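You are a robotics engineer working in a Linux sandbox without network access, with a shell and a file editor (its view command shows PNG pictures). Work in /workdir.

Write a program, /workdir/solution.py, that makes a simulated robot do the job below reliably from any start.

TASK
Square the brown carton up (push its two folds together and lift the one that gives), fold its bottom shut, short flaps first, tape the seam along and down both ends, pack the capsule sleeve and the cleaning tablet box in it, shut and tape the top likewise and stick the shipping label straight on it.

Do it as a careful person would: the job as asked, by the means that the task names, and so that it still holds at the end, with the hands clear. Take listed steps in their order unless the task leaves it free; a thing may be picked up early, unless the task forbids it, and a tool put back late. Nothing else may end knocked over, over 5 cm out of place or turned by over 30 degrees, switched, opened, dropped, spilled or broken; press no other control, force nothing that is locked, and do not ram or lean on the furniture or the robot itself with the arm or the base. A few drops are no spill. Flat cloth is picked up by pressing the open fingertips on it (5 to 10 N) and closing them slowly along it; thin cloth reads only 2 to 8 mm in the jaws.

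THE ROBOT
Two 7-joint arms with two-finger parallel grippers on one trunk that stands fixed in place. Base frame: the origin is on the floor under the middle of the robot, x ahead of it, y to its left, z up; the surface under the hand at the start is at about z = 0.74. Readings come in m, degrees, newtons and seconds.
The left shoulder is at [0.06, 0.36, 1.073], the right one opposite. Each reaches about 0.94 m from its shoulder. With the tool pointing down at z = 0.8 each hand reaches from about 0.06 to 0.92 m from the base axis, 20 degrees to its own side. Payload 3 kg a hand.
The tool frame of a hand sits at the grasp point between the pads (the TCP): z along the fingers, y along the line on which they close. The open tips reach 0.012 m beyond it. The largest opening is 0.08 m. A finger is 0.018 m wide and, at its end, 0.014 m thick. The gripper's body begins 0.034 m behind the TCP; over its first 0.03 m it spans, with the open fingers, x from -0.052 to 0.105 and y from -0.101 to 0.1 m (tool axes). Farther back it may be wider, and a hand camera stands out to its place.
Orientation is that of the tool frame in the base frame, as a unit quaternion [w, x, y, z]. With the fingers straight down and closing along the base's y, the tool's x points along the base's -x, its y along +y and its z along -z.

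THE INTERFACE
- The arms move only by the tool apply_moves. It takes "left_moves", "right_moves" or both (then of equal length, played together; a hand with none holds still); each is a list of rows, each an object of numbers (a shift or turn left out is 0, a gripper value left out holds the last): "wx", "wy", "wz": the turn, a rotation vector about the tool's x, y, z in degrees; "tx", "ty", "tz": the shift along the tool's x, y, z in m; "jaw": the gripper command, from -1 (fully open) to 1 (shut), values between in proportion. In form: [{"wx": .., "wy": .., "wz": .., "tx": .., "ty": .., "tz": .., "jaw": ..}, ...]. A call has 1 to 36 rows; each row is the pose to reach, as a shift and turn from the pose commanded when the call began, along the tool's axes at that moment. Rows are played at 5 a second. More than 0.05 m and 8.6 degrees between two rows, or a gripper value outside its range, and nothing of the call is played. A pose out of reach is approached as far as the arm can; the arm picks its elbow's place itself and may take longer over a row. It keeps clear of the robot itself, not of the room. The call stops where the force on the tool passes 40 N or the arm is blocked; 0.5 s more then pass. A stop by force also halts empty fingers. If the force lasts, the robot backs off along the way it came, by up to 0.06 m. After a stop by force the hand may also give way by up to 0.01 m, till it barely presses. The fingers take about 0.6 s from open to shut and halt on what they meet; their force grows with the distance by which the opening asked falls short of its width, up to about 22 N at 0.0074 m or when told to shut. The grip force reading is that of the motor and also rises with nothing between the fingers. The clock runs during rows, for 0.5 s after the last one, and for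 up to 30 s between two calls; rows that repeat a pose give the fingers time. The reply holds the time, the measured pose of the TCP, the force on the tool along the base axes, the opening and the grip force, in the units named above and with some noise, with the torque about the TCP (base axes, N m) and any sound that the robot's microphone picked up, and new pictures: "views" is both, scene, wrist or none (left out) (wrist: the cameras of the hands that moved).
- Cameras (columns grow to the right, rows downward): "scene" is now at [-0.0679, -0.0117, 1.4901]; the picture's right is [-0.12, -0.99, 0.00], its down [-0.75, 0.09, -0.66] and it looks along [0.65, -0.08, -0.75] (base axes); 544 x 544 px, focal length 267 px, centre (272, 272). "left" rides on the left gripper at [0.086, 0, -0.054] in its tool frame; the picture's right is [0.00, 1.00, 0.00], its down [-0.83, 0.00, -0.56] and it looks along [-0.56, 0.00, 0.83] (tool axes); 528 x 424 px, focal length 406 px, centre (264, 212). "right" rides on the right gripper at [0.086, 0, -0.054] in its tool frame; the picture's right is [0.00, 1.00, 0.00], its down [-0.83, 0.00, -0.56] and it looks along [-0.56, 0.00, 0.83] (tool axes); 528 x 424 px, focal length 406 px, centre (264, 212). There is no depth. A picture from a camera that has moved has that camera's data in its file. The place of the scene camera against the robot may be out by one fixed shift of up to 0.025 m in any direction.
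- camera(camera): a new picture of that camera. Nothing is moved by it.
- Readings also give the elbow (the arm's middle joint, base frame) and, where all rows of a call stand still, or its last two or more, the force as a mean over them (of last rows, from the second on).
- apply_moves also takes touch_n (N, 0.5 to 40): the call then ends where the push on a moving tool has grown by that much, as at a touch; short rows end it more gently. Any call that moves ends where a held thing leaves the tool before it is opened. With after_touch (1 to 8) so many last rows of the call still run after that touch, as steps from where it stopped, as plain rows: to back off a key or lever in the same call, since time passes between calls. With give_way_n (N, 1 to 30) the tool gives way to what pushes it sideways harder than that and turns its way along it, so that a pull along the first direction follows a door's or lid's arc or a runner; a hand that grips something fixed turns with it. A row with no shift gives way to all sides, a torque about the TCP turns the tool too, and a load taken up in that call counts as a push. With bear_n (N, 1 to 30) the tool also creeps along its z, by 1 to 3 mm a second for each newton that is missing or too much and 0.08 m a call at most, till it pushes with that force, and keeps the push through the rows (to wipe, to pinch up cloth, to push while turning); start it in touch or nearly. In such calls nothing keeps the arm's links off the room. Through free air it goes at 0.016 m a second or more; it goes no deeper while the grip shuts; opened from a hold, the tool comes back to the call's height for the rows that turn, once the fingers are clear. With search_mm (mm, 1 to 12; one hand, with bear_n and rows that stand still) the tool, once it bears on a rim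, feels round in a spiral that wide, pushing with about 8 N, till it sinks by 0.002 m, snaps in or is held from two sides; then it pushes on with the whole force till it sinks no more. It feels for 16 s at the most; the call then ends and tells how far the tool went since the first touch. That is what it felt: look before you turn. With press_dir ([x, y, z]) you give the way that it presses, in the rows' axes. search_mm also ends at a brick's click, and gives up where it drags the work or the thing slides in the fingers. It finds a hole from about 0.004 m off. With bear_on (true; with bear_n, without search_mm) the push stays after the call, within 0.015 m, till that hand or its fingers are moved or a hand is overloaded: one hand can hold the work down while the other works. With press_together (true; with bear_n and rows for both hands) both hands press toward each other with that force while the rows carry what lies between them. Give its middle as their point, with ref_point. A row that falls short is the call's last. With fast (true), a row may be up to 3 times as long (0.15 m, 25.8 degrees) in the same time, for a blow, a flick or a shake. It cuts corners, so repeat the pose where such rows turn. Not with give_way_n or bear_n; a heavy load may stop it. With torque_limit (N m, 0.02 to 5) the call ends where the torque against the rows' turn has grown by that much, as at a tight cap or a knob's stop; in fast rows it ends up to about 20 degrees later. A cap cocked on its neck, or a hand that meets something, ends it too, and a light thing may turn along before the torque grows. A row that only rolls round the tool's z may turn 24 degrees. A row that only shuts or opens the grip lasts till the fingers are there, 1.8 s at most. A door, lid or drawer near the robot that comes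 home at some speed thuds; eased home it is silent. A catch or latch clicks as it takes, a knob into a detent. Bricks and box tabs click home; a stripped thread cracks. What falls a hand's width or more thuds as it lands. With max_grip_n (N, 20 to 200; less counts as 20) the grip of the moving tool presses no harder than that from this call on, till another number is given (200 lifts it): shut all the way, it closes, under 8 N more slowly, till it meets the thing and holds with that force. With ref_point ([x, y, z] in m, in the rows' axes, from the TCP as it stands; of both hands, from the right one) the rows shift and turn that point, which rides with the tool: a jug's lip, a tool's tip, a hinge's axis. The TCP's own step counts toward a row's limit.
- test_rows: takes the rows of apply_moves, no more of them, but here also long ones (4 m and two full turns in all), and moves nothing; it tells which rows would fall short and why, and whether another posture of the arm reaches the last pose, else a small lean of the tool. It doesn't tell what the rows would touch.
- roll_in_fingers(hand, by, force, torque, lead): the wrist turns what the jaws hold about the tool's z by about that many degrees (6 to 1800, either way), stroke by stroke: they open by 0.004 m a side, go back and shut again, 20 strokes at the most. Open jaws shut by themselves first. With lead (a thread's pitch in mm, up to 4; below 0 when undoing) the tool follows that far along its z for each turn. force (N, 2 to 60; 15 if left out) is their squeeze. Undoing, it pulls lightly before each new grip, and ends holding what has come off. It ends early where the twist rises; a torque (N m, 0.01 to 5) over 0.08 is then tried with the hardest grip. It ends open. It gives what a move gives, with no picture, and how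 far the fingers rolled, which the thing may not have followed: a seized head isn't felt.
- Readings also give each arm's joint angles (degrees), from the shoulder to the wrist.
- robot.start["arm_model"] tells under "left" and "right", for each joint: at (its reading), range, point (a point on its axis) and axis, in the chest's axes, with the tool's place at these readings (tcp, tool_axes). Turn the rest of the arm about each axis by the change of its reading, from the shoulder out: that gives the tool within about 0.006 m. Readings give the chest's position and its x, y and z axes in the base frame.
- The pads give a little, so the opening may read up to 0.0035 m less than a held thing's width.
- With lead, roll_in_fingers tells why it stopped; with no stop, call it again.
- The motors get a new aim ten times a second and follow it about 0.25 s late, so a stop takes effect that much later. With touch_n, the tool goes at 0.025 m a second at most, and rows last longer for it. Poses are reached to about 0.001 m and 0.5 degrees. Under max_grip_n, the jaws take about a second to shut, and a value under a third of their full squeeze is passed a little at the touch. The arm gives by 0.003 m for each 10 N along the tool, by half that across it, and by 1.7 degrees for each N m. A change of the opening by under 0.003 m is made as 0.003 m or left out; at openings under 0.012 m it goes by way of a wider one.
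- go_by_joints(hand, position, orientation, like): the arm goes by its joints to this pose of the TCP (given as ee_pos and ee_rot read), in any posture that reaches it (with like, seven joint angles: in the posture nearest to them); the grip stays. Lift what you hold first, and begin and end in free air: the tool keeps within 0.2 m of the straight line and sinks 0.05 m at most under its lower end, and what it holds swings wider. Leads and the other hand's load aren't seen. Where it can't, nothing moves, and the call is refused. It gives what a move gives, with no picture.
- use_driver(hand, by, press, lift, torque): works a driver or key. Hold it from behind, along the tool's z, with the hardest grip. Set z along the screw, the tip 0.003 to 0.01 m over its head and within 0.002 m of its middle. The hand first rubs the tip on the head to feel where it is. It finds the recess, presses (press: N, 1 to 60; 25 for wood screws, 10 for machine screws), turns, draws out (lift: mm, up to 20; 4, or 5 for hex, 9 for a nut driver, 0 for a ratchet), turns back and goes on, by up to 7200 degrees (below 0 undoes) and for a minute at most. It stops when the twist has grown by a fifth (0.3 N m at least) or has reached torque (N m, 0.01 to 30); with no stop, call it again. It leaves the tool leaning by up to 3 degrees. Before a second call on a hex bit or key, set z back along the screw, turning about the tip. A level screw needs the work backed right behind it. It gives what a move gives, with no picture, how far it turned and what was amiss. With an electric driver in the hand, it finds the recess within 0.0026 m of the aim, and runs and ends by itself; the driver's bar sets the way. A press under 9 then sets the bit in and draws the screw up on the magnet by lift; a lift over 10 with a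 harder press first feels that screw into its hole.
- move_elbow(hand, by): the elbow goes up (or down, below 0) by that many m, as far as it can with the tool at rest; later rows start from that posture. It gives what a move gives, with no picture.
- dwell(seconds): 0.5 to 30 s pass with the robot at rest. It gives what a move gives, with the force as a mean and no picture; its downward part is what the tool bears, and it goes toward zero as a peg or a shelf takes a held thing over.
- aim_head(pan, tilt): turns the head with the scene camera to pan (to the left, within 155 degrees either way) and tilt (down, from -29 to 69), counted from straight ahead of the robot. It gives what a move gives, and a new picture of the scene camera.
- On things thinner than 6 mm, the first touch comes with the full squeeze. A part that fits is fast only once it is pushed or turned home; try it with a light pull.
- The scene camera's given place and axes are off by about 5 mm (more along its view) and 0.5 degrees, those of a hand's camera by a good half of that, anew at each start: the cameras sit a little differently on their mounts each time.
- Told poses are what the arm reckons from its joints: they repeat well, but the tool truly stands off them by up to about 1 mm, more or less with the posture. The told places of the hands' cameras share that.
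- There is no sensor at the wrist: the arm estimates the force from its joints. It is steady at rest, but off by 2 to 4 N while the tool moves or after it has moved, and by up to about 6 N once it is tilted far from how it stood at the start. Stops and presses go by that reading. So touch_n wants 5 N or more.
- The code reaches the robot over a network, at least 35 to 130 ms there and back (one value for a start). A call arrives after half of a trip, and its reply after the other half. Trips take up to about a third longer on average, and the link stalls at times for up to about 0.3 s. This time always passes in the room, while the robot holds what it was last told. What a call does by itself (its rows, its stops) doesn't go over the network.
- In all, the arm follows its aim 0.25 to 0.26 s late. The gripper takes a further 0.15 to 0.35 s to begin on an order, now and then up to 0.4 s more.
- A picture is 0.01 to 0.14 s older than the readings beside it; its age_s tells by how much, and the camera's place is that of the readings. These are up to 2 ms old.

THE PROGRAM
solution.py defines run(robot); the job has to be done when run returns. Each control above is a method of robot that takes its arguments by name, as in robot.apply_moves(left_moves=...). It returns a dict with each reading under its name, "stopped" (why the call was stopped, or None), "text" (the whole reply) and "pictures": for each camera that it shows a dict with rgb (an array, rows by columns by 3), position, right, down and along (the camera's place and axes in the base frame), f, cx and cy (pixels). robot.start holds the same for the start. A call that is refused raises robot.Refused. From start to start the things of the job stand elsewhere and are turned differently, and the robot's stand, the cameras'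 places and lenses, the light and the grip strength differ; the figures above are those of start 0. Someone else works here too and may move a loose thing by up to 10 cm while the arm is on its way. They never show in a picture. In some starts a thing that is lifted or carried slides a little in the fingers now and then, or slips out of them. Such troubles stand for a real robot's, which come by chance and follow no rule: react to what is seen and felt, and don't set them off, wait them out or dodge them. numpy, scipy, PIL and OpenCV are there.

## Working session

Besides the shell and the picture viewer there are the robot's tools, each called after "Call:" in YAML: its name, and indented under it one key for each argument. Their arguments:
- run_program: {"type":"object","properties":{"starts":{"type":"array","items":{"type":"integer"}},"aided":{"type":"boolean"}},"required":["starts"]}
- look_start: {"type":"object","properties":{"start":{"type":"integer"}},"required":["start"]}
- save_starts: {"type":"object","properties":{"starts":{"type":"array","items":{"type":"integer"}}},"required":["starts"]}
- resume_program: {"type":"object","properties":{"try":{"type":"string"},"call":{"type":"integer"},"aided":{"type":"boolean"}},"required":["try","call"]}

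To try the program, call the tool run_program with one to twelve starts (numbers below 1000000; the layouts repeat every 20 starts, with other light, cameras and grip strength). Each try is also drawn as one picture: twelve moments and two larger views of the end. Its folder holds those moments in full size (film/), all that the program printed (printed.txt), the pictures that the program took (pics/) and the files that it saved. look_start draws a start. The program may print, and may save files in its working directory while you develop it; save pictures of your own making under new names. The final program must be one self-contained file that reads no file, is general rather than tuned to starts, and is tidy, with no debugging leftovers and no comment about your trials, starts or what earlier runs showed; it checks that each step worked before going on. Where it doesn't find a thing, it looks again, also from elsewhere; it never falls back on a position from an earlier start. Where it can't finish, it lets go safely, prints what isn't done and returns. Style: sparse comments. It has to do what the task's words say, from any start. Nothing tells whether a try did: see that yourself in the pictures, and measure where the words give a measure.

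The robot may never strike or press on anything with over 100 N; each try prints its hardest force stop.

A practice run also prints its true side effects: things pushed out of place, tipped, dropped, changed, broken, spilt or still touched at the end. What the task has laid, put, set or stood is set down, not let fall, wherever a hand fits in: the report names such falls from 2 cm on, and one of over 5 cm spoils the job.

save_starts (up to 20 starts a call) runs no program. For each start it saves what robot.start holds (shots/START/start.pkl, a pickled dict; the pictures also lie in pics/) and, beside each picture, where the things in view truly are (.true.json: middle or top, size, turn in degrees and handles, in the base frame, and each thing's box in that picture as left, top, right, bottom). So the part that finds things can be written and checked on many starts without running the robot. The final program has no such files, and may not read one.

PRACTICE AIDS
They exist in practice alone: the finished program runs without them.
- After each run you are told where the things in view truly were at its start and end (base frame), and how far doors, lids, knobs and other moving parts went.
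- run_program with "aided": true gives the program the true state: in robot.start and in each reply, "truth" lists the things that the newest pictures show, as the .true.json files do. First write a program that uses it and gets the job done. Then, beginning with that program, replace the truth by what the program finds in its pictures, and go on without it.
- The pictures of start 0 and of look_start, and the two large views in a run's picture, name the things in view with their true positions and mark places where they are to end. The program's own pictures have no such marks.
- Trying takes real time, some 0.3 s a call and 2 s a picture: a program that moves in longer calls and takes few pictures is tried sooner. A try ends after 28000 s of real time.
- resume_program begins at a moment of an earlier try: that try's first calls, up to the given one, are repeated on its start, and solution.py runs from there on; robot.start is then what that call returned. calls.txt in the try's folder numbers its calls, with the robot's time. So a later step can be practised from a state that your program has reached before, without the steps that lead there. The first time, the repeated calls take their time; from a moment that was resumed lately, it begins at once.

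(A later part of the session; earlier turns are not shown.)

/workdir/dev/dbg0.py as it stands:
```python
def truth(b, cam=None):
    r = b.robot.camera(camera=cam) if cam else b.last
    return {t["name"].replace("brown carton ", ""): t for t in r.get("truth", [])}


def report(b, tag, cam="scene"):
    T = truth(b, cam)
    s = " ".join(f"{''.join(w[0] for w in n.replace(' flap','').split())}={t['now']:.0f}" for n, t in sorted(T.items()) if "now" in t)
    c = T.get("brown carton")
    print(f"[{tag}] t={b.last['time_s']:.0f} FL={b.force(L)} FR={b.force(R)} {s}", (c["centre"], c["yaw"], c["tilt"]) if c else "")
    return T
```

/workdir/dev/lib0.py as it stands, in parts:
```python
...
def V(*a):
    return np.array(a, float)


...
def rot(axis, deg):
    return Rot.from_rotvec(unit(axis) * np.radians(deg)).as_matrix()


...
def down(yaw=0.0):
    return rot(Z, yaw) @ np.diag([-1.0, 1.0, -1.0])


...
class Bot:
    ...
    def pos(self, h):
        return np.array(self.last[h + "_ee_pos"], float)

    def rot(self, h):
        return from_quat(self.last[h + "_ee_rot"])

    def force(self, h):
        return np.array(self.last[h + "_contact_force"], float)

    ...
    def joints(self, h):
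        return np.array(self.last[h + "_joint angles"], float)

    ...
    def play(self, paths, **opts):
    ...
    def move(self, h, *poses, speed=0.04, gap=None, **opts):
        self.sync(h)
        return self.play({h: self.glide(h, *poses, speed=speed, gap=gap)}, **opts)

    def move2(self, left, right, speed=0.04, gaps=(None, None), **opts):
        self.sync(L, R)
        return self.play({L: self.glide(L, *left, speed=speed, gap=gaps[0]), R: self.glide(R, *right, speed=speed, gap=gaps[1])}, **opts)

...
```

```bash
cd /workdir; cat mk.sh; ls dev runs | head -80
```

```text
#!/bin/bash
cd /workdir/dev && cat "$@" > ../solution.py && python3 -m py_compile ../solution.py && echo ok
dev:
crop.py
dbg0.py
e1.py
kin.py
lib0.py
mont.py
sq_test.py
tools.py

runs:
002_start0
003_start9
004_start10
005_start14
006_start14
007_start14
008_start14
009_start14
010_start14
011_start14
012_start14
013_start14
014_start14
015_start14
```

```bash
cd /workdir; cat dev/lib0.py dev/dbg0.py dev/sq_test.py
```

```text
import numpy as np
import cv2
from scipy.spatial.transform import Rotation as Rot, Slerp

np.set_printoptions(precision=4, suppress=True, linewidth=160)
X, Y, Z = np.eye(3)
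L, R = "left", "right"


def V(*a):
    return np.array(a, float)


def unit(v):
    v = np.asarray(v, float)
    return v / np.linalg.norm(v)


def rot(axis, deg):
    return Rot.from_rotvec(unit(axis) * np.radians(deg)).as_matrix()


def frame(z, x=None, y=None):
    z = unit(z)
    if x is not None:
        x = unit(x - z * np.dot(x, z))
        y = np.cross(z, x)
    else:
        y = unit(y - z * np.dot(y, z))
        x = np.cross(y, z)
    return np.column_stack([x, y, z])


def down(yaw=0.0):
    return rot(Z, yaw) @ np.diag([-1.0, 1.0, -1.0])


def angle_between(a, b):
    return np.degrees(Rot.from_matrix(a.T @ b).magnitude())


def to_quat(m):
    x, y, z, w = Rot.from_matrix(m).as_quat()
    return [float(w), float(x), float(y), float(z)]


def from_quat(q):
    return Rot.from_quat([q[1], q[2], q[3], q[0]]).as_matrix()


def jaw_for(gap):
    return float(np.clip(1 - gap / 0.04, -1, 1))


class Bot:
    def __init__(self, robot):
        self.robot = robot
        self.cmd = {}
        self.take(robot.start)
        for h in (L, R):
            self.cmd[h] = (self.pos(h), self.rot(h))

    def take(self, reply):
        self.last = reply
        return reply

    def pos(self, h):
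        return np.array(self.last[h + "_ee_pos"], float)

    def rot(self, h):
        return from_quat(self.last[h + "_ee_rot"])

    def force(self, h):
        return np.array(self.last[h + "_contact_force"], float)

    def gap(self, h):
        return float(self.last[h + "_finger_gap"])

    def joints(self, h):
        return np.array(self.last[h + "_joint angles"], float)

    def rows(self, h, poses):
        p0, r0 = self.cmd[h]
        out = []
        for p, r, jaw in poses:
            t = r0.T @ (p - p0)
            w = np.degrees(Rot.from_matrix(r0.T @ r).as_rotvec())
            row = dict(zip(("tx", "ty", "tz", "wx", "wy", "wz"), map(float, (*t, *w))))
            if jaw is not None:
                row["jaw"] = jaw
            out.append(row)
        return out

    def play(self, paths, **opts):
        n = max(len(v) for v in paths.values())
        paths = {h: list(v) + [v[-1]] * (n - len(v)) for h, v in paths.items()}
        for i in range(0, n, 36):
            args = {h + "_moves": self.rows(h, v[i:i + 36]) for h, v in paths.items()}
            reply = self.take(self.robot.apply_moves(**args, **opts))
            for h, v in paths.items():
                p, r, _ = v[i:i + 36][-1]
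                self.cmd[h] = (p, r)
                if reply["stopped"] or np.linalg.norm(self.pos(h) - p) > 0.012 or angle_between(self.rot(h), r) > 5:
                    self.cmd[h] = (self.pos(h), self.rot(h))
            if reply["stopped"]:
                print("STOP", reply["stopped"][:90])
                break
        return reply

    def line(self, a, b, step=0.04, turn=8.0, jaw=None, n=1):
        n = max(n, int(np.ceil(np.linalg.norm(b[0] - a[0]) / step)), int(np.ceil(angle_between(a[1], b[1]) / turn)))
        s = Slerp([0, 1], Rot.from_matrix([a[1], b[1]]))
        return [(a[0] + (b[0] - a[0]) * k / n, s(k / n).as_matrix(), jaw) for k in range(1, n + 1)]

    def route(self, h, *poses, step=0.04, turn=8.0, gap=None):
        at, out = self.cmd[h], []
        for p, r in poses:
            to = (np.array(at[0] if p is None else p, float), at[1] if r is None else r)
            out += self.line(at, to, step, turn, None if gap is None else jaw_for(gap))
            at = to
        return out

    def go(self, h, p=None, r=None, step=0.04, turn=8.0, gap=None, **opts):
        return self.play({h: self.route(h, (p, r), step=step, turn=turn, gap=gap)}, **opts)

    def sync(self, *hands):
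        for h in hands:
            self.cmd[h] = (self.pos(h), self.rot(h))

    def glide(self, h, *poses, speed=0.04, gap=None):
        path = self.route(h, *poses, step=speed, gap=gap)
        a, (p, r, jaw) = (path[-2] if len(path) > 1 else self.cmd[h]), path[-1]
        s = Slerp([0, 1], Rot.from_matrix([a[1], r]))
        return path[:-1] + [(a[0] + (p - a[0]) * k, s(k).as_matrix(), jaw) for k in (0.6, 0.9, 1.0)]

    def move(self, h, *poses, speed=0.04, gap=None, **opts):
        self.sync(h)
        return self.play({h: self.glide(h, *poses, speed=speed, gap=gap)}, **opts)

    def move2(self, left, right, speed=0.04, gaps=(None, None), **opts):
        self.sync(L, R)
        return self.play({L: self.glide(L, *left, speed=speed, gap=gaps[0]), R: self.glide(R, *right, speed=speed, gap=gaps[1])}, **opts)

    def picture(self, cam):
        return self.robot.camera(camera=cam)["pictures"][cam]


CAM_AT = V(0.086, 0, -0.054)
CAM_AXES = np.column_stack([V(0, 1, 0), V(-0.8264, 0, -0.5631), V(-0.5631, 0, 0.8264)])


def view_pose(eye, target, up):
    along = unit(np.asarray(target) - eye)
    c = frame(along, y=-np.asarray(up, float))
    r = c @ CAM_AXES.T
    return eye - r @ CAM_AT, r

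def truth(b, cam=None):
    r = b.robot.camera(camera=cam) if cam else b.last
    return {t["name"].replace("brown carton ", ""): t for t in r.get("truth", [])}


def report(b, tag, cam="scene"):
    T = truth(b, cam)
    s = " ".join(f"{''.join(w[0] for w in n.replace(' flap','').split())}={t['now']:.0f}" for n, t in sorted(T.items()) if "now" in t)
    c = T.get("brown carton")
    print(f"[{tag}] t={b.last['time_s']:.0f} FL={b.force(L)} FR={b.force(R)} {s}", (c["centre"], c["yaw"], c["tilt"]) if c else "")
    return T

def ramp(x, a, b):
    return float(np.clip((x - a) / (b - a), 0, 1))


def run(robot):
    b = Bot(robot)
    zt = 0.74
    G = 0.046
    HOOK = V(0, -G / 2, 0.012)
    def state():
        T = truth(b)
        w = T.get("back wall") or {}
        return f'{180 - w.get("now", 0):.1f} {w.get("pivot")} {b.pos(R) + b.rot(R) @ HOOK} {b.force(R)} {b.force(L)} {(T.get("front bottom flap") or {}).get("pivot")}'
    def left(y, tilt, up=0):
        r = rot(X, -tilt) @ down(-90)
        return V(0.445, y, zt + up + 0.001 + 0.018 * np.sin(np.radians(tilt))) - r @ V(-0.009, 0, 0.012), r
    def right(p, tilt):
        r = rot(X, tilt) @ down(0)
        return p - r @ HOOK, r
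    pl, rl = left(0.06, 7)
    pr, rr = right(V(0.445, -0.298, zt + 0.008), 10)
    b.move2([(pl + 0.02 * Z, rl)], [(pr + 0.02 * Z, rr)], gaps=(0, G))
    b.move2([(pl, rl)], [(pr, rr)], speed=0.006)
    b.go(L, *left(0.05, 7), step=0.004)
    for k in range(12):
        b.go(R, b.cmd[R][0] + V(0, 0.003 if k else 0.012, 0))
        if b.force(R)[1] < -20:
            break
    print(state(), b.gap(R))
    c0 = b.cmd[R][0] + rr @ HOOK
    squeeze = c0[1] + 0.29
    def arc(a, press=0.003):
        s = np.radians(a)
        shift = -0.06 * ramp(a, 30, 75)
        p = c0 + V(0, 0.14 * (1 - np.cos(s)) + shift, 0.14 * (np.sin(s) - 0.035))
        tilt = 10 - 5 * ramp(a, 55, 85) - 5 * ramp(a, 100, 120)
        p += V(0, -squeeze + 0.002, 0) * ramp(a, 5, 30)
        p += V(0, 0, (0.004 - G * np.sin(np.radians(tilt)) - press) * ramp(a, 70, 95))
        guard = max(0, 0.01 - 0.08 / np.tan(np.radians(min(a, 105)))) + 0.1 * ramp(a, 105, 130)
        return left(0.05 + shift + guard, 7 + 26 * ramp(a, 30, 70), 0.003 * ramp(a, 15, 30) + 0.12 * ramp(a, 105, 135)), right(p, tilt)
    last = 2
    for a in (20, 45, 70, 82, 92, 105, 120, 140, 156):
        ps = [arc(k) for k in np.linspace(last, a, 6)[1:]]
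        rep = b.play({L: [(*q[0], None) for q in ps], R: [(*q[1], None) for q in ps]})
        last = a
        print(a, state())
        if a in (70,):
            report(b, "pic")
        if rep["stopped"]:
            return
    for a in (140, 120, 105):
        ps = [arc(k, -0.001) for k in np.linspace(last, a, 5)[1:]]
        b.play({R: [(*q[1], None) for q in ps]})
        last = a
        print(a, state())
    b.go(R, b.cmd[R][0] + V(0, -0.02, 0.02), step=0.005)
    report(b, "released")
```

```bash
cd /workdir; cat dev/kin.py dev/tools.py dev/mont.py dev/crop.py; cat shots/14/pics/000_scene.true.json | head -120
```

```text
import numpy as np, pickle
from scipy.spatial.transform import Rotation as Rot
S=pickle.load(open('/workdir/shots/0/start.pkl','rb'))
class Kin:
    def __init__(s,h):
        m=S['arm_model'][h]
        s.q0=np.radians(m['at']); s.lim=np.radians(m['range'])
        s.pt=np.array(m['point'])+[0,0,1.073]; s.ax=np.array(m['axis']); s.ax/=np.linalg.norm(s.ax,axis=1)[:,None]
        s.tcp=np.array(m['tcp'])+[0,0,1.073]; u,_,v=np.linalg.svd(np.array(m['tool_axes']).T); s.R=u@v
    def fk(s,q):
        Rm=np.eye(3); t=np.zeros(3); P=[];A=[]
        for i in range(7):
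            p=Rm@s.pt[i]+t; a=Rm@s.ax[i]; P.append(p);A.append(a)
            r=Rot.from_rotvec(a*(q[i]-s.q0[i])).as_matrix()
            Rm=r@Rm; t=r@(t-p)+p
        return Rm@s.tcp+t, Rm@s.R, np.array(P), np.array(A)
    def ik(s,p,r,q,it=60,pull=0.05):
        q=q.copy(); mid=s.lim.mean(1); half=(s.lim[:,1]-s.lim[:,0])/2
        for k in range(it):
            x,m,P,A=s.fk(q)
            e=np.r_[p-x,0.3*Rot.from_matrix(r@m.T).as_rotvec()]
            J=np.vstack([np.cross(A,x-P).T,0.3*A.T])
            Ji=J.T@np.linalg.inv(J@J.T+1e-4*np.eye(6))
            g=-((q-mid)/half)**3*pull*(k<it-10)
            dq=Ji@e+(np.eye(7)-Ji@J)@g
            q=np.clip(q+dq*min(1,0.3/max(1e-9,abs(dq).max())),s.lim[:,0],s.lim[:,1])
        x,m,P,A=s.fk(q)
        return q,np.linalg.norm(p-x)+0.3*Rot.from_matrix(r@m.T).magnitude(),P
    def margin(s,q): return np.degrees(np.minimum(q-s.lim[:,0],s.lim[:,1]-q)).min()
    def track(s,poses,q=None,verbose=True):
        q=s.q0.copy() if q is None else q
        out=[]
        for p,r in poses:
            q,e,P=s.ik(p,r,q)
            out.append((q,e,P))
            if verbose: print(np.round(np.degrees(q)).astype(int),f'err {e:.3f} margin {s.margin(q):.0f} elbow',P[3].round(2),'wrist',P[4].round(2))
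        return out
K={h:Kin(h) for h in ('left','right')}
import json, numpy as np, cv2
from PIL import Image, ImageDraw
def load(png):
    d=json.load(open(png[:-4]+'.json'))
    p={k:(np.array(v,float) if isinstance(v,list) else v) for k,v in d.items()}
    p['rgb']=np.array(Image.open(png).convert('RGB'))
    return p
def project(p,P):
    d=np.asarray(P)-p['position']
    z=d@p['along']
    return np.stack([p['cx']+p['f']*(d@p['right'])/z,p['cy']+p['f']*(d@p['down'])/z],-1)
def ray(p,u,v):
    return p['along']+p['right']*(u-p['cx'])/p['f']+p['down']*(v-p['cy'])/p['f']
def onz(p,u,v,z):
    r=ray(p,u,v); return p['position']+r*(z-p['position'][2])/r[2]
def rectify(p,o,ex,ey,xr,yr,res,grid=0.01,lab=2):
    xs=np.arange(xr[0],xr[1],res); ys=np.arange(yr[1],yr[0],-res)
    P=np.asarray(o)+xs[None,:,None]*np.asarray(ex)+ys[:,None,None]*np.asarray(ey)
    uv=(project(p,P)-0.5).astype(np.float32)
    im=Image.fromarray(cv2.remap(p['rgb'],uv[...,0],uv[...,1],cv2.INTER_CUBIC))
    d=ImageDraw.Draw(im,'RGBA')
    if grid:
        for k in range(int(np.ceil(xr[0]/grid)),int(xr[1]/grid)+1):
            u=(k*grid-xr[0])/res; d.line([(u,0),(u,im.height)],fill=(255,255,0,110 if k%5==0 else 45))
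            if k%lab==0: d.text((u+1,0),f'{k*grid*1000:.0f}',fill=(255,255,0))
        for k in range(int(np.ceil(yr[0]/grid)),int(yr[1]/grid)+1):
            v=(yr[1]-k*grid)/res; d.line([(0,v),(im.width,v)],fill=(255,255,0,110 if k%5==0 else 45))
            if k%lab==0: d.text((0,v),f'{k*grid*1000:.0f}',fill=(255,255,0))
    return im
def stack(ims,cols=1):
    W=max(i.width for i in ims);H=max(i.height for i in ims)
    m=Image.new('RGB',(W*cols,H*((len(ims)+cols-1)//cols)))
    for j,im in enumerate(ims): m.paste(im,((j%cols)*W,(j//cols)*H))
    return m
import sys
from PIL import Image, ImageDraw
out=sys.argv[1]; cols=int(sys.argv[2]); scale=float(sys.argv[3]); fs=sys.argv[4:]
ims=[]
for f in fs:
    rotate=f.endswith(':r')
    f=f[:-2] if rotate else f
    im=Image.open(f).convert('RGB')
    if rotate: im=im.rotate(180)
    im=im.resize((int(im.width*scale),int(im.height*scale)),Image.LANCZOS)
    ImageDraw.Draw(im).text((3,3),f.split('/')[-1],fill=(255,255,0))
    ims.append(im)
W=max(i.width for i in ims);H=max(i.height for i in ims)
m=Image.new('RGB',(W*cols,H*((len(ims)+cols-1)//cols)))
for j,im in enumerate(ims): m.paste(im,((j%cols)*W,(j//cols)*H))
m.save(out)
import sys
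from PIL import Image, ImageDraw
out=sys.argv[1]; cols=int(sys.argv[2]); scale=float(sys.argv[3]); box=eval(sys.argv[4]); fs=sys.argv[5:]
ims=[]
for f in fs:
    im=Image.open(f).convert('RGB').crop(box)
    im=im.resize((int(im.width*scale),int(im.height*scale)),Image.LANCZOS)
    ImageDraw.Draw(im).text((3,3),f.split('/')[-1],fill=(255,255,0))
    ims.append(im)
W=max(i.width for i in ims);H=max(i.height for i in ims)
m=Image.new('RGB',(W*cols,H*((len(ims)+cols-1)//cols)))
for j,im in enumerate(ims): m.paste(im,((j%cols)*W,(j//cols)*H))
m.save(out)
{"time_s": 0.0, "things": [{"name": "capsule sleeve", "centre": [0.65, -0.02, 0.76], "size": [0.15, 0.04, 0.04], "yaw": -87.0, "tilt": 0, "foot_top_z": [0.74, 0.78], "box": [260, 291, 290, 303]}, {"name": "brown carton inside", "top": [0.4, -0.05, 0.813], "size": [0.188, 0.128], "yaw": -90.0}, {"name": "cleaning tablet box", "centre": [0.61, -0.207, 0.757], "size": [0.11, 0.045, 0.035], "yaw": 77.0, "tilt": 0, "foot_top_z": [0.74, 0.775], "box": [301, 296, 325, 311]}, {"name": "shipping label", "centre": [0.595, 0.21, 0.815], "size": [0.076, 0.114, 0.0], "yaw": -90.0, "tilt": 0, "foot_top_z": [0.814, 0.816], "box": [215, 289, 235, 307]}, {"name": "long dark post", "centre": [0.615, 0.405, 0.832], "size": [0.018, 0.018, 0.168], "yaw": -90.0, "tilt": 0, "foot_top_z": [0.748, 0.916], "box": [178, 279, 190, 303]}, {"name": "label feeder", "centre": [0.621, 0.21, 0.777], "size": [0.12, 0.118, 0.075], "yaw": -90.0, "tilt": 0, "foot_top_z": [0.74, 0.815], "box": [212, 286, 242, 312]}, {"name": "long dark post", "centre": [0.615, 0.455, 0.832], "size": [0.018, 0.018, 0.168], "yaw": -90.0, "tilt": 0, "foot_top_z": [0.748, 0.916], "box": [166, 279, 180, 303]}, {"name": "short pale post", "centre": [0.615, 0.505, 0.818], "size": [0.018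, 0.018, 0.101], "yaw": -90.0, "tilt": 0, "foot_top_z": [0.768, 0.869], "box": [159, 287, 170, 303]}, {"name": "brown carton back top flap", "centre": [0.531, -0.19, 0.751], "handles": [[0.559, -0.19, 0.751]], "moves": "turns", "axis": [0.0, 1.0, 0.0], "pivot": [0.496, -0.19, 0.751], "now": 0.0, "shut_open": [90.0, 0.0], "box": [290, 310, 335, 323]}, {"name": "post rack", "centre": [0.615, 0.48, 0.758], "size": [0.2, 0.05, 0.037], "yaw": -90.0, "tilt": 0, "foot_top_z": [0.74, 0.777], "box": [150, 298, 196, 310]}, {"name": "brown carton back wall", "centre": [0.445, -0.19, 0.751], "moves": "turns", "axis": [-1.0, 0.0, 0.0], "pivot": [0.445, -0.29, 0.749], "now": 178.0, "shut_open": [90.0, 0.0], "box": [291, 323, 342, 344]}, {"name": "short pale post", "centre": [0.615, 0.555, 0.818], "size": [0.018, 0.018, 0.101], "yaw": -90.0, "tilt": 0, "foot_top_z": [0.768, 0.869], "box": [148, 287, 159, 304]}, {"name": "red tape gun", "centre": [0.509, -0.426, 0.769], "size": [0.307, 0.125, 0.058], "yaw": 10.0, "tilt": 0, "foot_top_z": [0.74, 0.798], "handles": [[0.42, -0.459, 0.769]], "box": [346, 289, 393, 350]}, {"name": "brown carton back bottom flap", "centre": [0.359, -0.19, 0.751], "handles": [[0.331, -0.222, 0.751]], "moves": "turns", "axis": [0.0, -1.0, 0.0], "pivot": [0.394, -0.19, 0.751], "now": 0.0, "shut_open": [90.0, 0.0], "box": [294, 343, 346, 361]}, {"name": "brown carton front top flap", "centre": [0.531, -0.05, 0.742], "handles": [[0.559, -0.05, 0.742]], "moves": "turns", "axis": [0.0, -1.0, 0.0], "pivot": [0.496, -0.05, 0.742], "now": 0.0, "shut_open": [90.0, 0.0]}, {"name": "brown carton left top flap", "centre": [0.527, -0.02, 0.748], "handles": [[0.555, -0.02, 0.748]], "moves": "turns", "axis": [0.0, 1.0, -0.03], "pivot": [0.492, -0.02, 0.748], "now": 0.0, "shut_open":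 [90.0, 0.0], "box": [261, 312, 290, 325]}]}
```

View /workdir/start0/pics/000_scene.png

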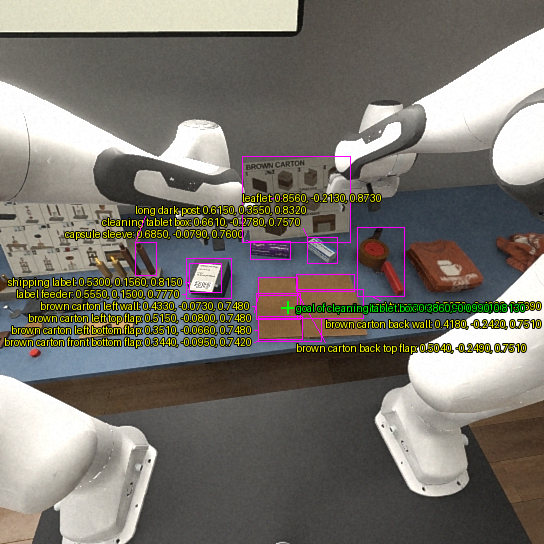

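```bash
cd /workdir; ls runs/015_start14 runs/015_start14/film runs/015_start14/pics; cat runs/015_start14/calls.txt | cut -c1-200; cat dev/e1.py; ls pics
```

```text
runs/015_start14:
calls.txt
film
film.png
printed.txt
solution.py

runs/015_start14/film:
00_26s.png
01_26s.png
02_57s.png
03_57s.png
04_63s.png
05_63s.png
06_69s.png
07_69s.png
08_99s.png
09_99s.png
10_99s.png
11_99s.png
1 3.4 s apply_moves
2 5.2 s apply_moves
3 6.5 s apply_moves
4 7.3 s apply_moves
5 8.1 s apply_moves
6 8.9 s apply_moves
7 9.8 s apply_moves
8 11.1 s apply_moves
9 12.1 s apply_moves
10 13.7 s apply_moves
11 15.3 s apply_moves
12 16.9 s apply_moves
13 17.0 s camera
14 18.7 s apply_moves
15 20.9 s apply_moves
16 22.5 s apply_moves
17 24.3 s apply_moves
18 25.9 s apply_moves
19 26.8 s apply_moves
20 57.4 s dwell
21 60.3 s apply_moves
22 61.1 s apply_moves
23 61.9 s apply_moves
24 62.7 s apply_moves
25 63.5 s apply_moves
26 64.4 s apply_moves
27 65.2 s apply_moves
28 66.0 s apply_moves
29 66.9 s apply_moves
30 68.7 s apply_moves
31 99.3 s dwell

def run(robot):
    b = Bot(robot)
    def state():
        T = truth(b)
        w = T.get("back wall") or {}
        return f'{180 - w.get("now", 0):.1f} {b.force(R)} {(T.get("front bottom flap") or {}).get("pivot")}'
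    p0, r = b.cmd[R]
    def arc(a):
        s, s0 = np.radians(a), np.radians(135)
        return p0 + 0.14 * V(0, np.cos(s0) - np.cos(s), np.sin(s) - np.sin(s0))
    def sweep(a0, a1, dz=0):
        b.play({R: [(arc(a) + dz * Z, r, None) for a in np.linspace(a0, a1, 2 + int(abs(a1 - a0) / 4))[1:]]})
    b.take(robot.dwell(seconds=30))
    sweep(135, 92)
    print(state())
    for k in range(8):
        b.go(R, b.cmd[R][0] + V(0, -0.003, 0.001))
        print("up", state())
    b.go(R, b.cmd[R][0] + V(0, -0.02, 0.02), step=0.005)
    print("up", state())
    b.take(robot.dwell(seconds=30))
    print("up", state())
a.png
b.png
m0.png
m1.pngls: cannot access 'runs/015_start14/pics': No such file or directory
```

View /workdir/runs/015_start14/film.png

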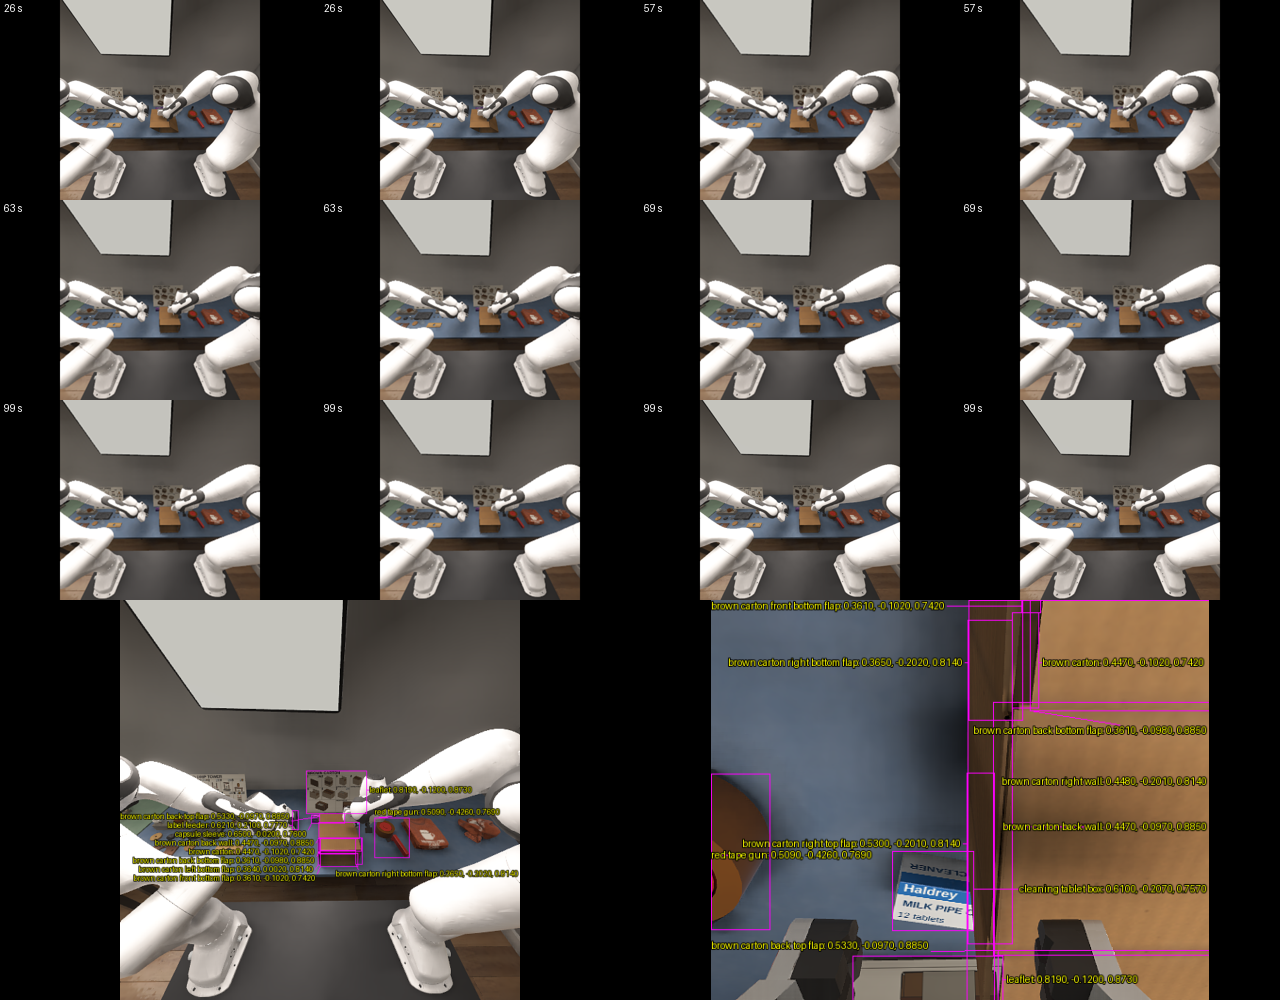

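```bash
cd /workdir/dev; cat > lib1.py <<'EOF'

TABLE = 0.74
EDGE = V(-0.009, 0, 0.012)
SIDE = {L: 1, R: -1}


def ramp(x, a, b):
    return float(np.clip((x - a) / (b - a), 0, 1))


def ease(k):
    return k * k * (3 - 2 * k)


def clamp_pose(h, at, turn, half, tilt=45):
    s = SIDE[h]
    r = turn @ rot(X, -s * tilt) @ down(-90 * s)
    return at + turn @ (s * half * Y) - r @ EDGE, r


def both(b, f, ks, **opts):
    return b.play({h: [(*f(h, k), None) for k in ks] for h in (L, R)}, **opts)


def flip(b, c0, c1, off, rho0, rho1, yaw0=0, yaw1=0, squeeze=0.0015):
    def pose(h, k, lift=None, half=0.1035 - squeeze, up=0):
        yaw = rot(Z, yaw0 + (yaw1 - yaw0) * k)
        c = c0 + (c1 - c0) * k
        if lift is not None:
            c = c + Z * lift * (TABLE + 0.155 - c[2])
        d = (rho1 - rho0) * k
        return clamp_pose(h, c + yaw @ rot(Y, d) @ off + up * Z, yaw @ rot(Y, rho0 + d), half)
    b.move2([pose(L, 0, half=0.135, up=0.14), pose(L, 0, half=0.135)], [pose(R, 0, half=0.135, up=0.14), pose(R, 0, half=0.135)], gaps=(0.045, 0.045))
    print("pre", b.force(L), b.force(R), b.joints(L), b.joints(R))
    both(b, lambda h, x: pose(h, 0, half=x), [0.125, 0.117, 0.111, 0.107, 0.105, 0.1035, 0.1035 - squeeze, 0.1035 - squeeze, 0.1035 - squeeze])
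    print("squeezed", b.force(L), b.force(R))
    both(b, lambda h, k: pose(h, 0, lift=ease(k)), np.linspace(0, 1, 7)[1:])
    print("lifted", b.force(L), b.force(R))
    for a in (0, 0.5):
        both(b, lambda h, k: pose(h, ease(k), lift=1), np.linspace(a, a + 0.5, 13)[1:])
        print("turned", b.force(L), b.force(R), b.joints(L), b.joints(R))
    report(b, "air")
    both(b, lambda h, k: pose(h, 1, lift=1 - ease(k)), np.linspace(0, 1, 9)[1:])
    print("down", b.force(L), b.force(R))
    both(b, lambda h, x: pose(h, 1, half=x), [0.104, 0.107, 0.115, 0.135])
    both(b, lambda h, u: pose(h, 1, half=0.135 + u / 3, up=u), [0.03, 0.06, 0.09, 0.12])
    report(b, "flipped")
EOF
cat > e1.py <<'EOF'

def run(robot):
    b = Bot(robot)
    T = report(b, "start")
    b.move(R, (b.pos(R) + V(0, -0.04, 0.08), None))
    flip(b, V(0.447, -0.10, 0.8135), V(0.46, -0.08, 0.74 + 0.122), V(0, 0, 0.015), -25, 65)
    for n, t in sorted(truth(b).items()):
        if "flap" in n or "wall" in n or "carton" in n:
            print(n, t.get("pivot", t.get("centre")), t.get("now"))
EOF
../mk.sh lib0.py dbg0.py lib1.py e1.py
```

```text
ok
```

Call:
resume_program:
  try: "015_start14"
  call: 31
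  aided: true

```text
start 14: the program ran to its end; ended at 122 s after 12 calls; force stops 1, the hardest at 49 N; side effects: none; picture: runs/016_start14/film.png
truly, at the start (base frame, m): capsule sleeve middle [0.65, -0.02, 0.76], turned -87.0 degrees; brown carton inside top [0.4, -0.05, 0.813], turned -90.0 degrees; cleaning tablet box middle [0.61, -0.207, 0.757], turned 77.0 degrees; shipping label middle [0.595, 0.21, 0.815], turned -90.0 degrees; long dark post middle [0.615, 0.405, 0.832], turned -90.0 degrees; label feeder middle [0.621, 0.21, 0.777], turned -90.0 degrees; long dark post middle [0.615, 0.455, 0.832], turned -90.0 degrees; short pale post middle [0.615, 0.505, 0.818], turned -90.0 degrees; brown carton back top flap middle [0.531, -0.19, 0.751], turned to 0.0 degrees (shut 90.0, open 0.0); post rack middle [0.615, 0.48, 0.758], turned -90.0 degrees; brown carton back wall middle [0.445, -0.19, 0.751], turned to 178.0 degrees (shut 90.0, open 0.0); short pale post middle [0.615, 0.555, 0.818], turned -90.0 degrees; red tape gun middle [0.509, -0.426, 0.769], turned 10.0 degrees; brown carton back bottom flap middle [0.359, -0.19, 0.751], turned to 0.0 degrees (shut 90.0, open 0.0); brown carton front top flap middle [0.531, -0.05, 0.742], turned to 0.0 degrees (shut 90.0, open 0.0); brown carton left top flap middle [0.527, -0.02, 0.748], turned to 0.0 degrees (shut 90.0, open 0.0)
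truly, at the end (base frame, m): brown carton middle [0.415, -0.084, 0.742], turned -89.0 degrees; capsule sleeve middle [0.65, -0.02, 0.76], turned -87.0 degrees; cleaning tablet box middle [0.61, -0.207, 0.757], turned 77.0 degrees; shipping label middle [0.599, 0.218, 0.815], turned -94.0 degrees; brown carton left top flap middle [0.495, 0.02, 0.814], turned to 1.4 degrees (shut 90.0, open 0.0); brown carton right top flap middle [0.5, -0.181, 0.814], turned to 1.4 degrees (shut 90.0, open 0.0); brown carton right wall middle [0.417, -0.184, 0.814], turned to 91.2 degrees (shut 90.0, open 0.0); brown carton left wall middle [0.413, 0.019, 0.814], turned to 91.2 degrees (shut 90.0, open 0.0); brown carton back top flap middle [0.501, -0.079, 0.885], turned to 0.1 degrees (shut 90.0, open 0.0); brown carton back wall middle [0.415, -0.081, 0.885], turned to 88.8 degrees (shut 90.0, open 0.0); brown carton right bottom flap middle [0.335, -0.186, 0.814], turned to 0.0 degrees (shut 90.0, open 0.0); brown carton left bottom flap middle [0.33, 0.018, 0.814], turned to -0.0 degrees (shut 90.0, open 0.0); brown carton back bottom flap middle [0.329, -0.083, 0.885], turned to 0.1 degrees (shut 90.0, open 0.0); red tape gun middle [0.509, -0.426, 0.769], turned 10.0 degrees; label feeder middle [0.625, 0.216, 0.777], turned -94.0 degrees; brown carton front bottom flap middle [0.329, -0.086, 0.743], turned to 1.2 degrees (shut 90.0, open 0.0)
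truly, parts that move: brown carton back top flap turns from 90 (shut) to 0 (open) degrees: 0 at the start, 0 to 0.1 on the way, 0.1 at the end; brown carton back wall turns from 90 (shut) to 0 (open) degrees: 178 at the start, 45 to 178 on the way, 88.8 at the end; brown carton back bottom flap turns from 90 (shut) to 0 (open) degrees: 0 at the start, 0 to 0.1 on the way, 0.1 at the end; brown carton front top flap turns from 90 (shut) to 0 (open) degrees: 0 at the start, 0 to 0 on the way, 0 at the end; brown carton left top flap turns from 90 (shut) to 0 (open) degrees: 0 at the start, 0 to 3.3 on the way, 1.4 at the end; brown carton right wall turns from 90 (shut) to 0 (open) degrees: 135 at the start, 89.5 to 135 on the way, 91.2 at the end; brown carton left wall turns from 90 (shut) to 0 (open) degrees: 135 at the start, 89.5 to 135 on the way, 91.2 at the end; brown carton right top flap turns from 90 (shut) to 0 (open) degrees: -0 at the start, -0 to 2.9 on the way, 1.4 at the end
[start] t=99 FL=[-3.   1.  -1.5] FR=[-1.1 -0.1  1.5] bb=0 bt=0 bw=88 fb=0 lb=-0 lt=-0 lw=92 rb=0 rt=0 rw=92 ([0.447, -0.102, 0.742], -90.0, 0)
pre [-0.9  4.1 -1.3] [ 1.7 -1.2  3.1] [ -55.4   78.4   63.7  137.3 -140.2   18.3   13.2] [  97.8  -56.6 -112.8  164.3    2.2   -9.7 -129.8]
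squeezed [-2.7  9.6 -3.6] [-0.7 -7.1  1.9]
lifted [-0.9  8.9 -2.4] [ 0.3 -6.4  1.8]
turned [-1.9  2.6 -1.2] [ 0.6 -1.3  1.7] [-55.5  78.9  77.8 135.2 -51.   36.2 -27.9] [103.4 -34.7 -99.7 145.2  18.2  42.6 -91. ]
turned [-2.8  6.4  0.8] [ 1.3 -5.5  1.8] [-49.   83.1  74.2 117.6 -12.   60.9 -28.2] [ 127.2  -48.1 -123.2  120.7   17.6   77.5  -60.7]
[air] t=117 FL=[-2.8  6.4  0.8] FR=[ 1.3 -5.5  1.8] bb=0 bt=0 bw=88 fb=1 lb=-0 lt=2 lw=92 rb=0 rt=3 rw=92 ([0.421, -0.087, 0.742], -89.0, 0)
down [-0.6  5.1  1.9] [ 1.6 -3.4  2. ]
[flipped] t=122 FL=[-1.5  4.4  0.3] FR=[ 1.4 -0.7  1.9] bb=0 bt=0 bw=89 fb=1 lb=-0 lt=1 lw=91 rb=0 rt=1 rw=91 ([0.415, -0.084, 0.742], -89.0, 0)
back bottom flap [0.364, -0.082, 0.885] 0.1
back top flap [0.466, -0.08, 0.885] 0.1
back wall [0.417, -0.181, 0.883] 88.8
brown carton [0.415, -0.084, 0.742] None
front bottom flap [0.364, -0.085, 0.742] 1.2
left bottom flap [0.366, 0.018, 0.814] -0.0
left top flap [0.46, 0.02, 0.814] 1.4
left wall [0.413, 0.019, 0.884] 91.2
right bottom flap [0.371, -0.185, 0.814] 0.0
right top flap [0.464, -0.183, 0.814] 1.4
right wall [0.417, -0.184, 0.743] 91.2
```

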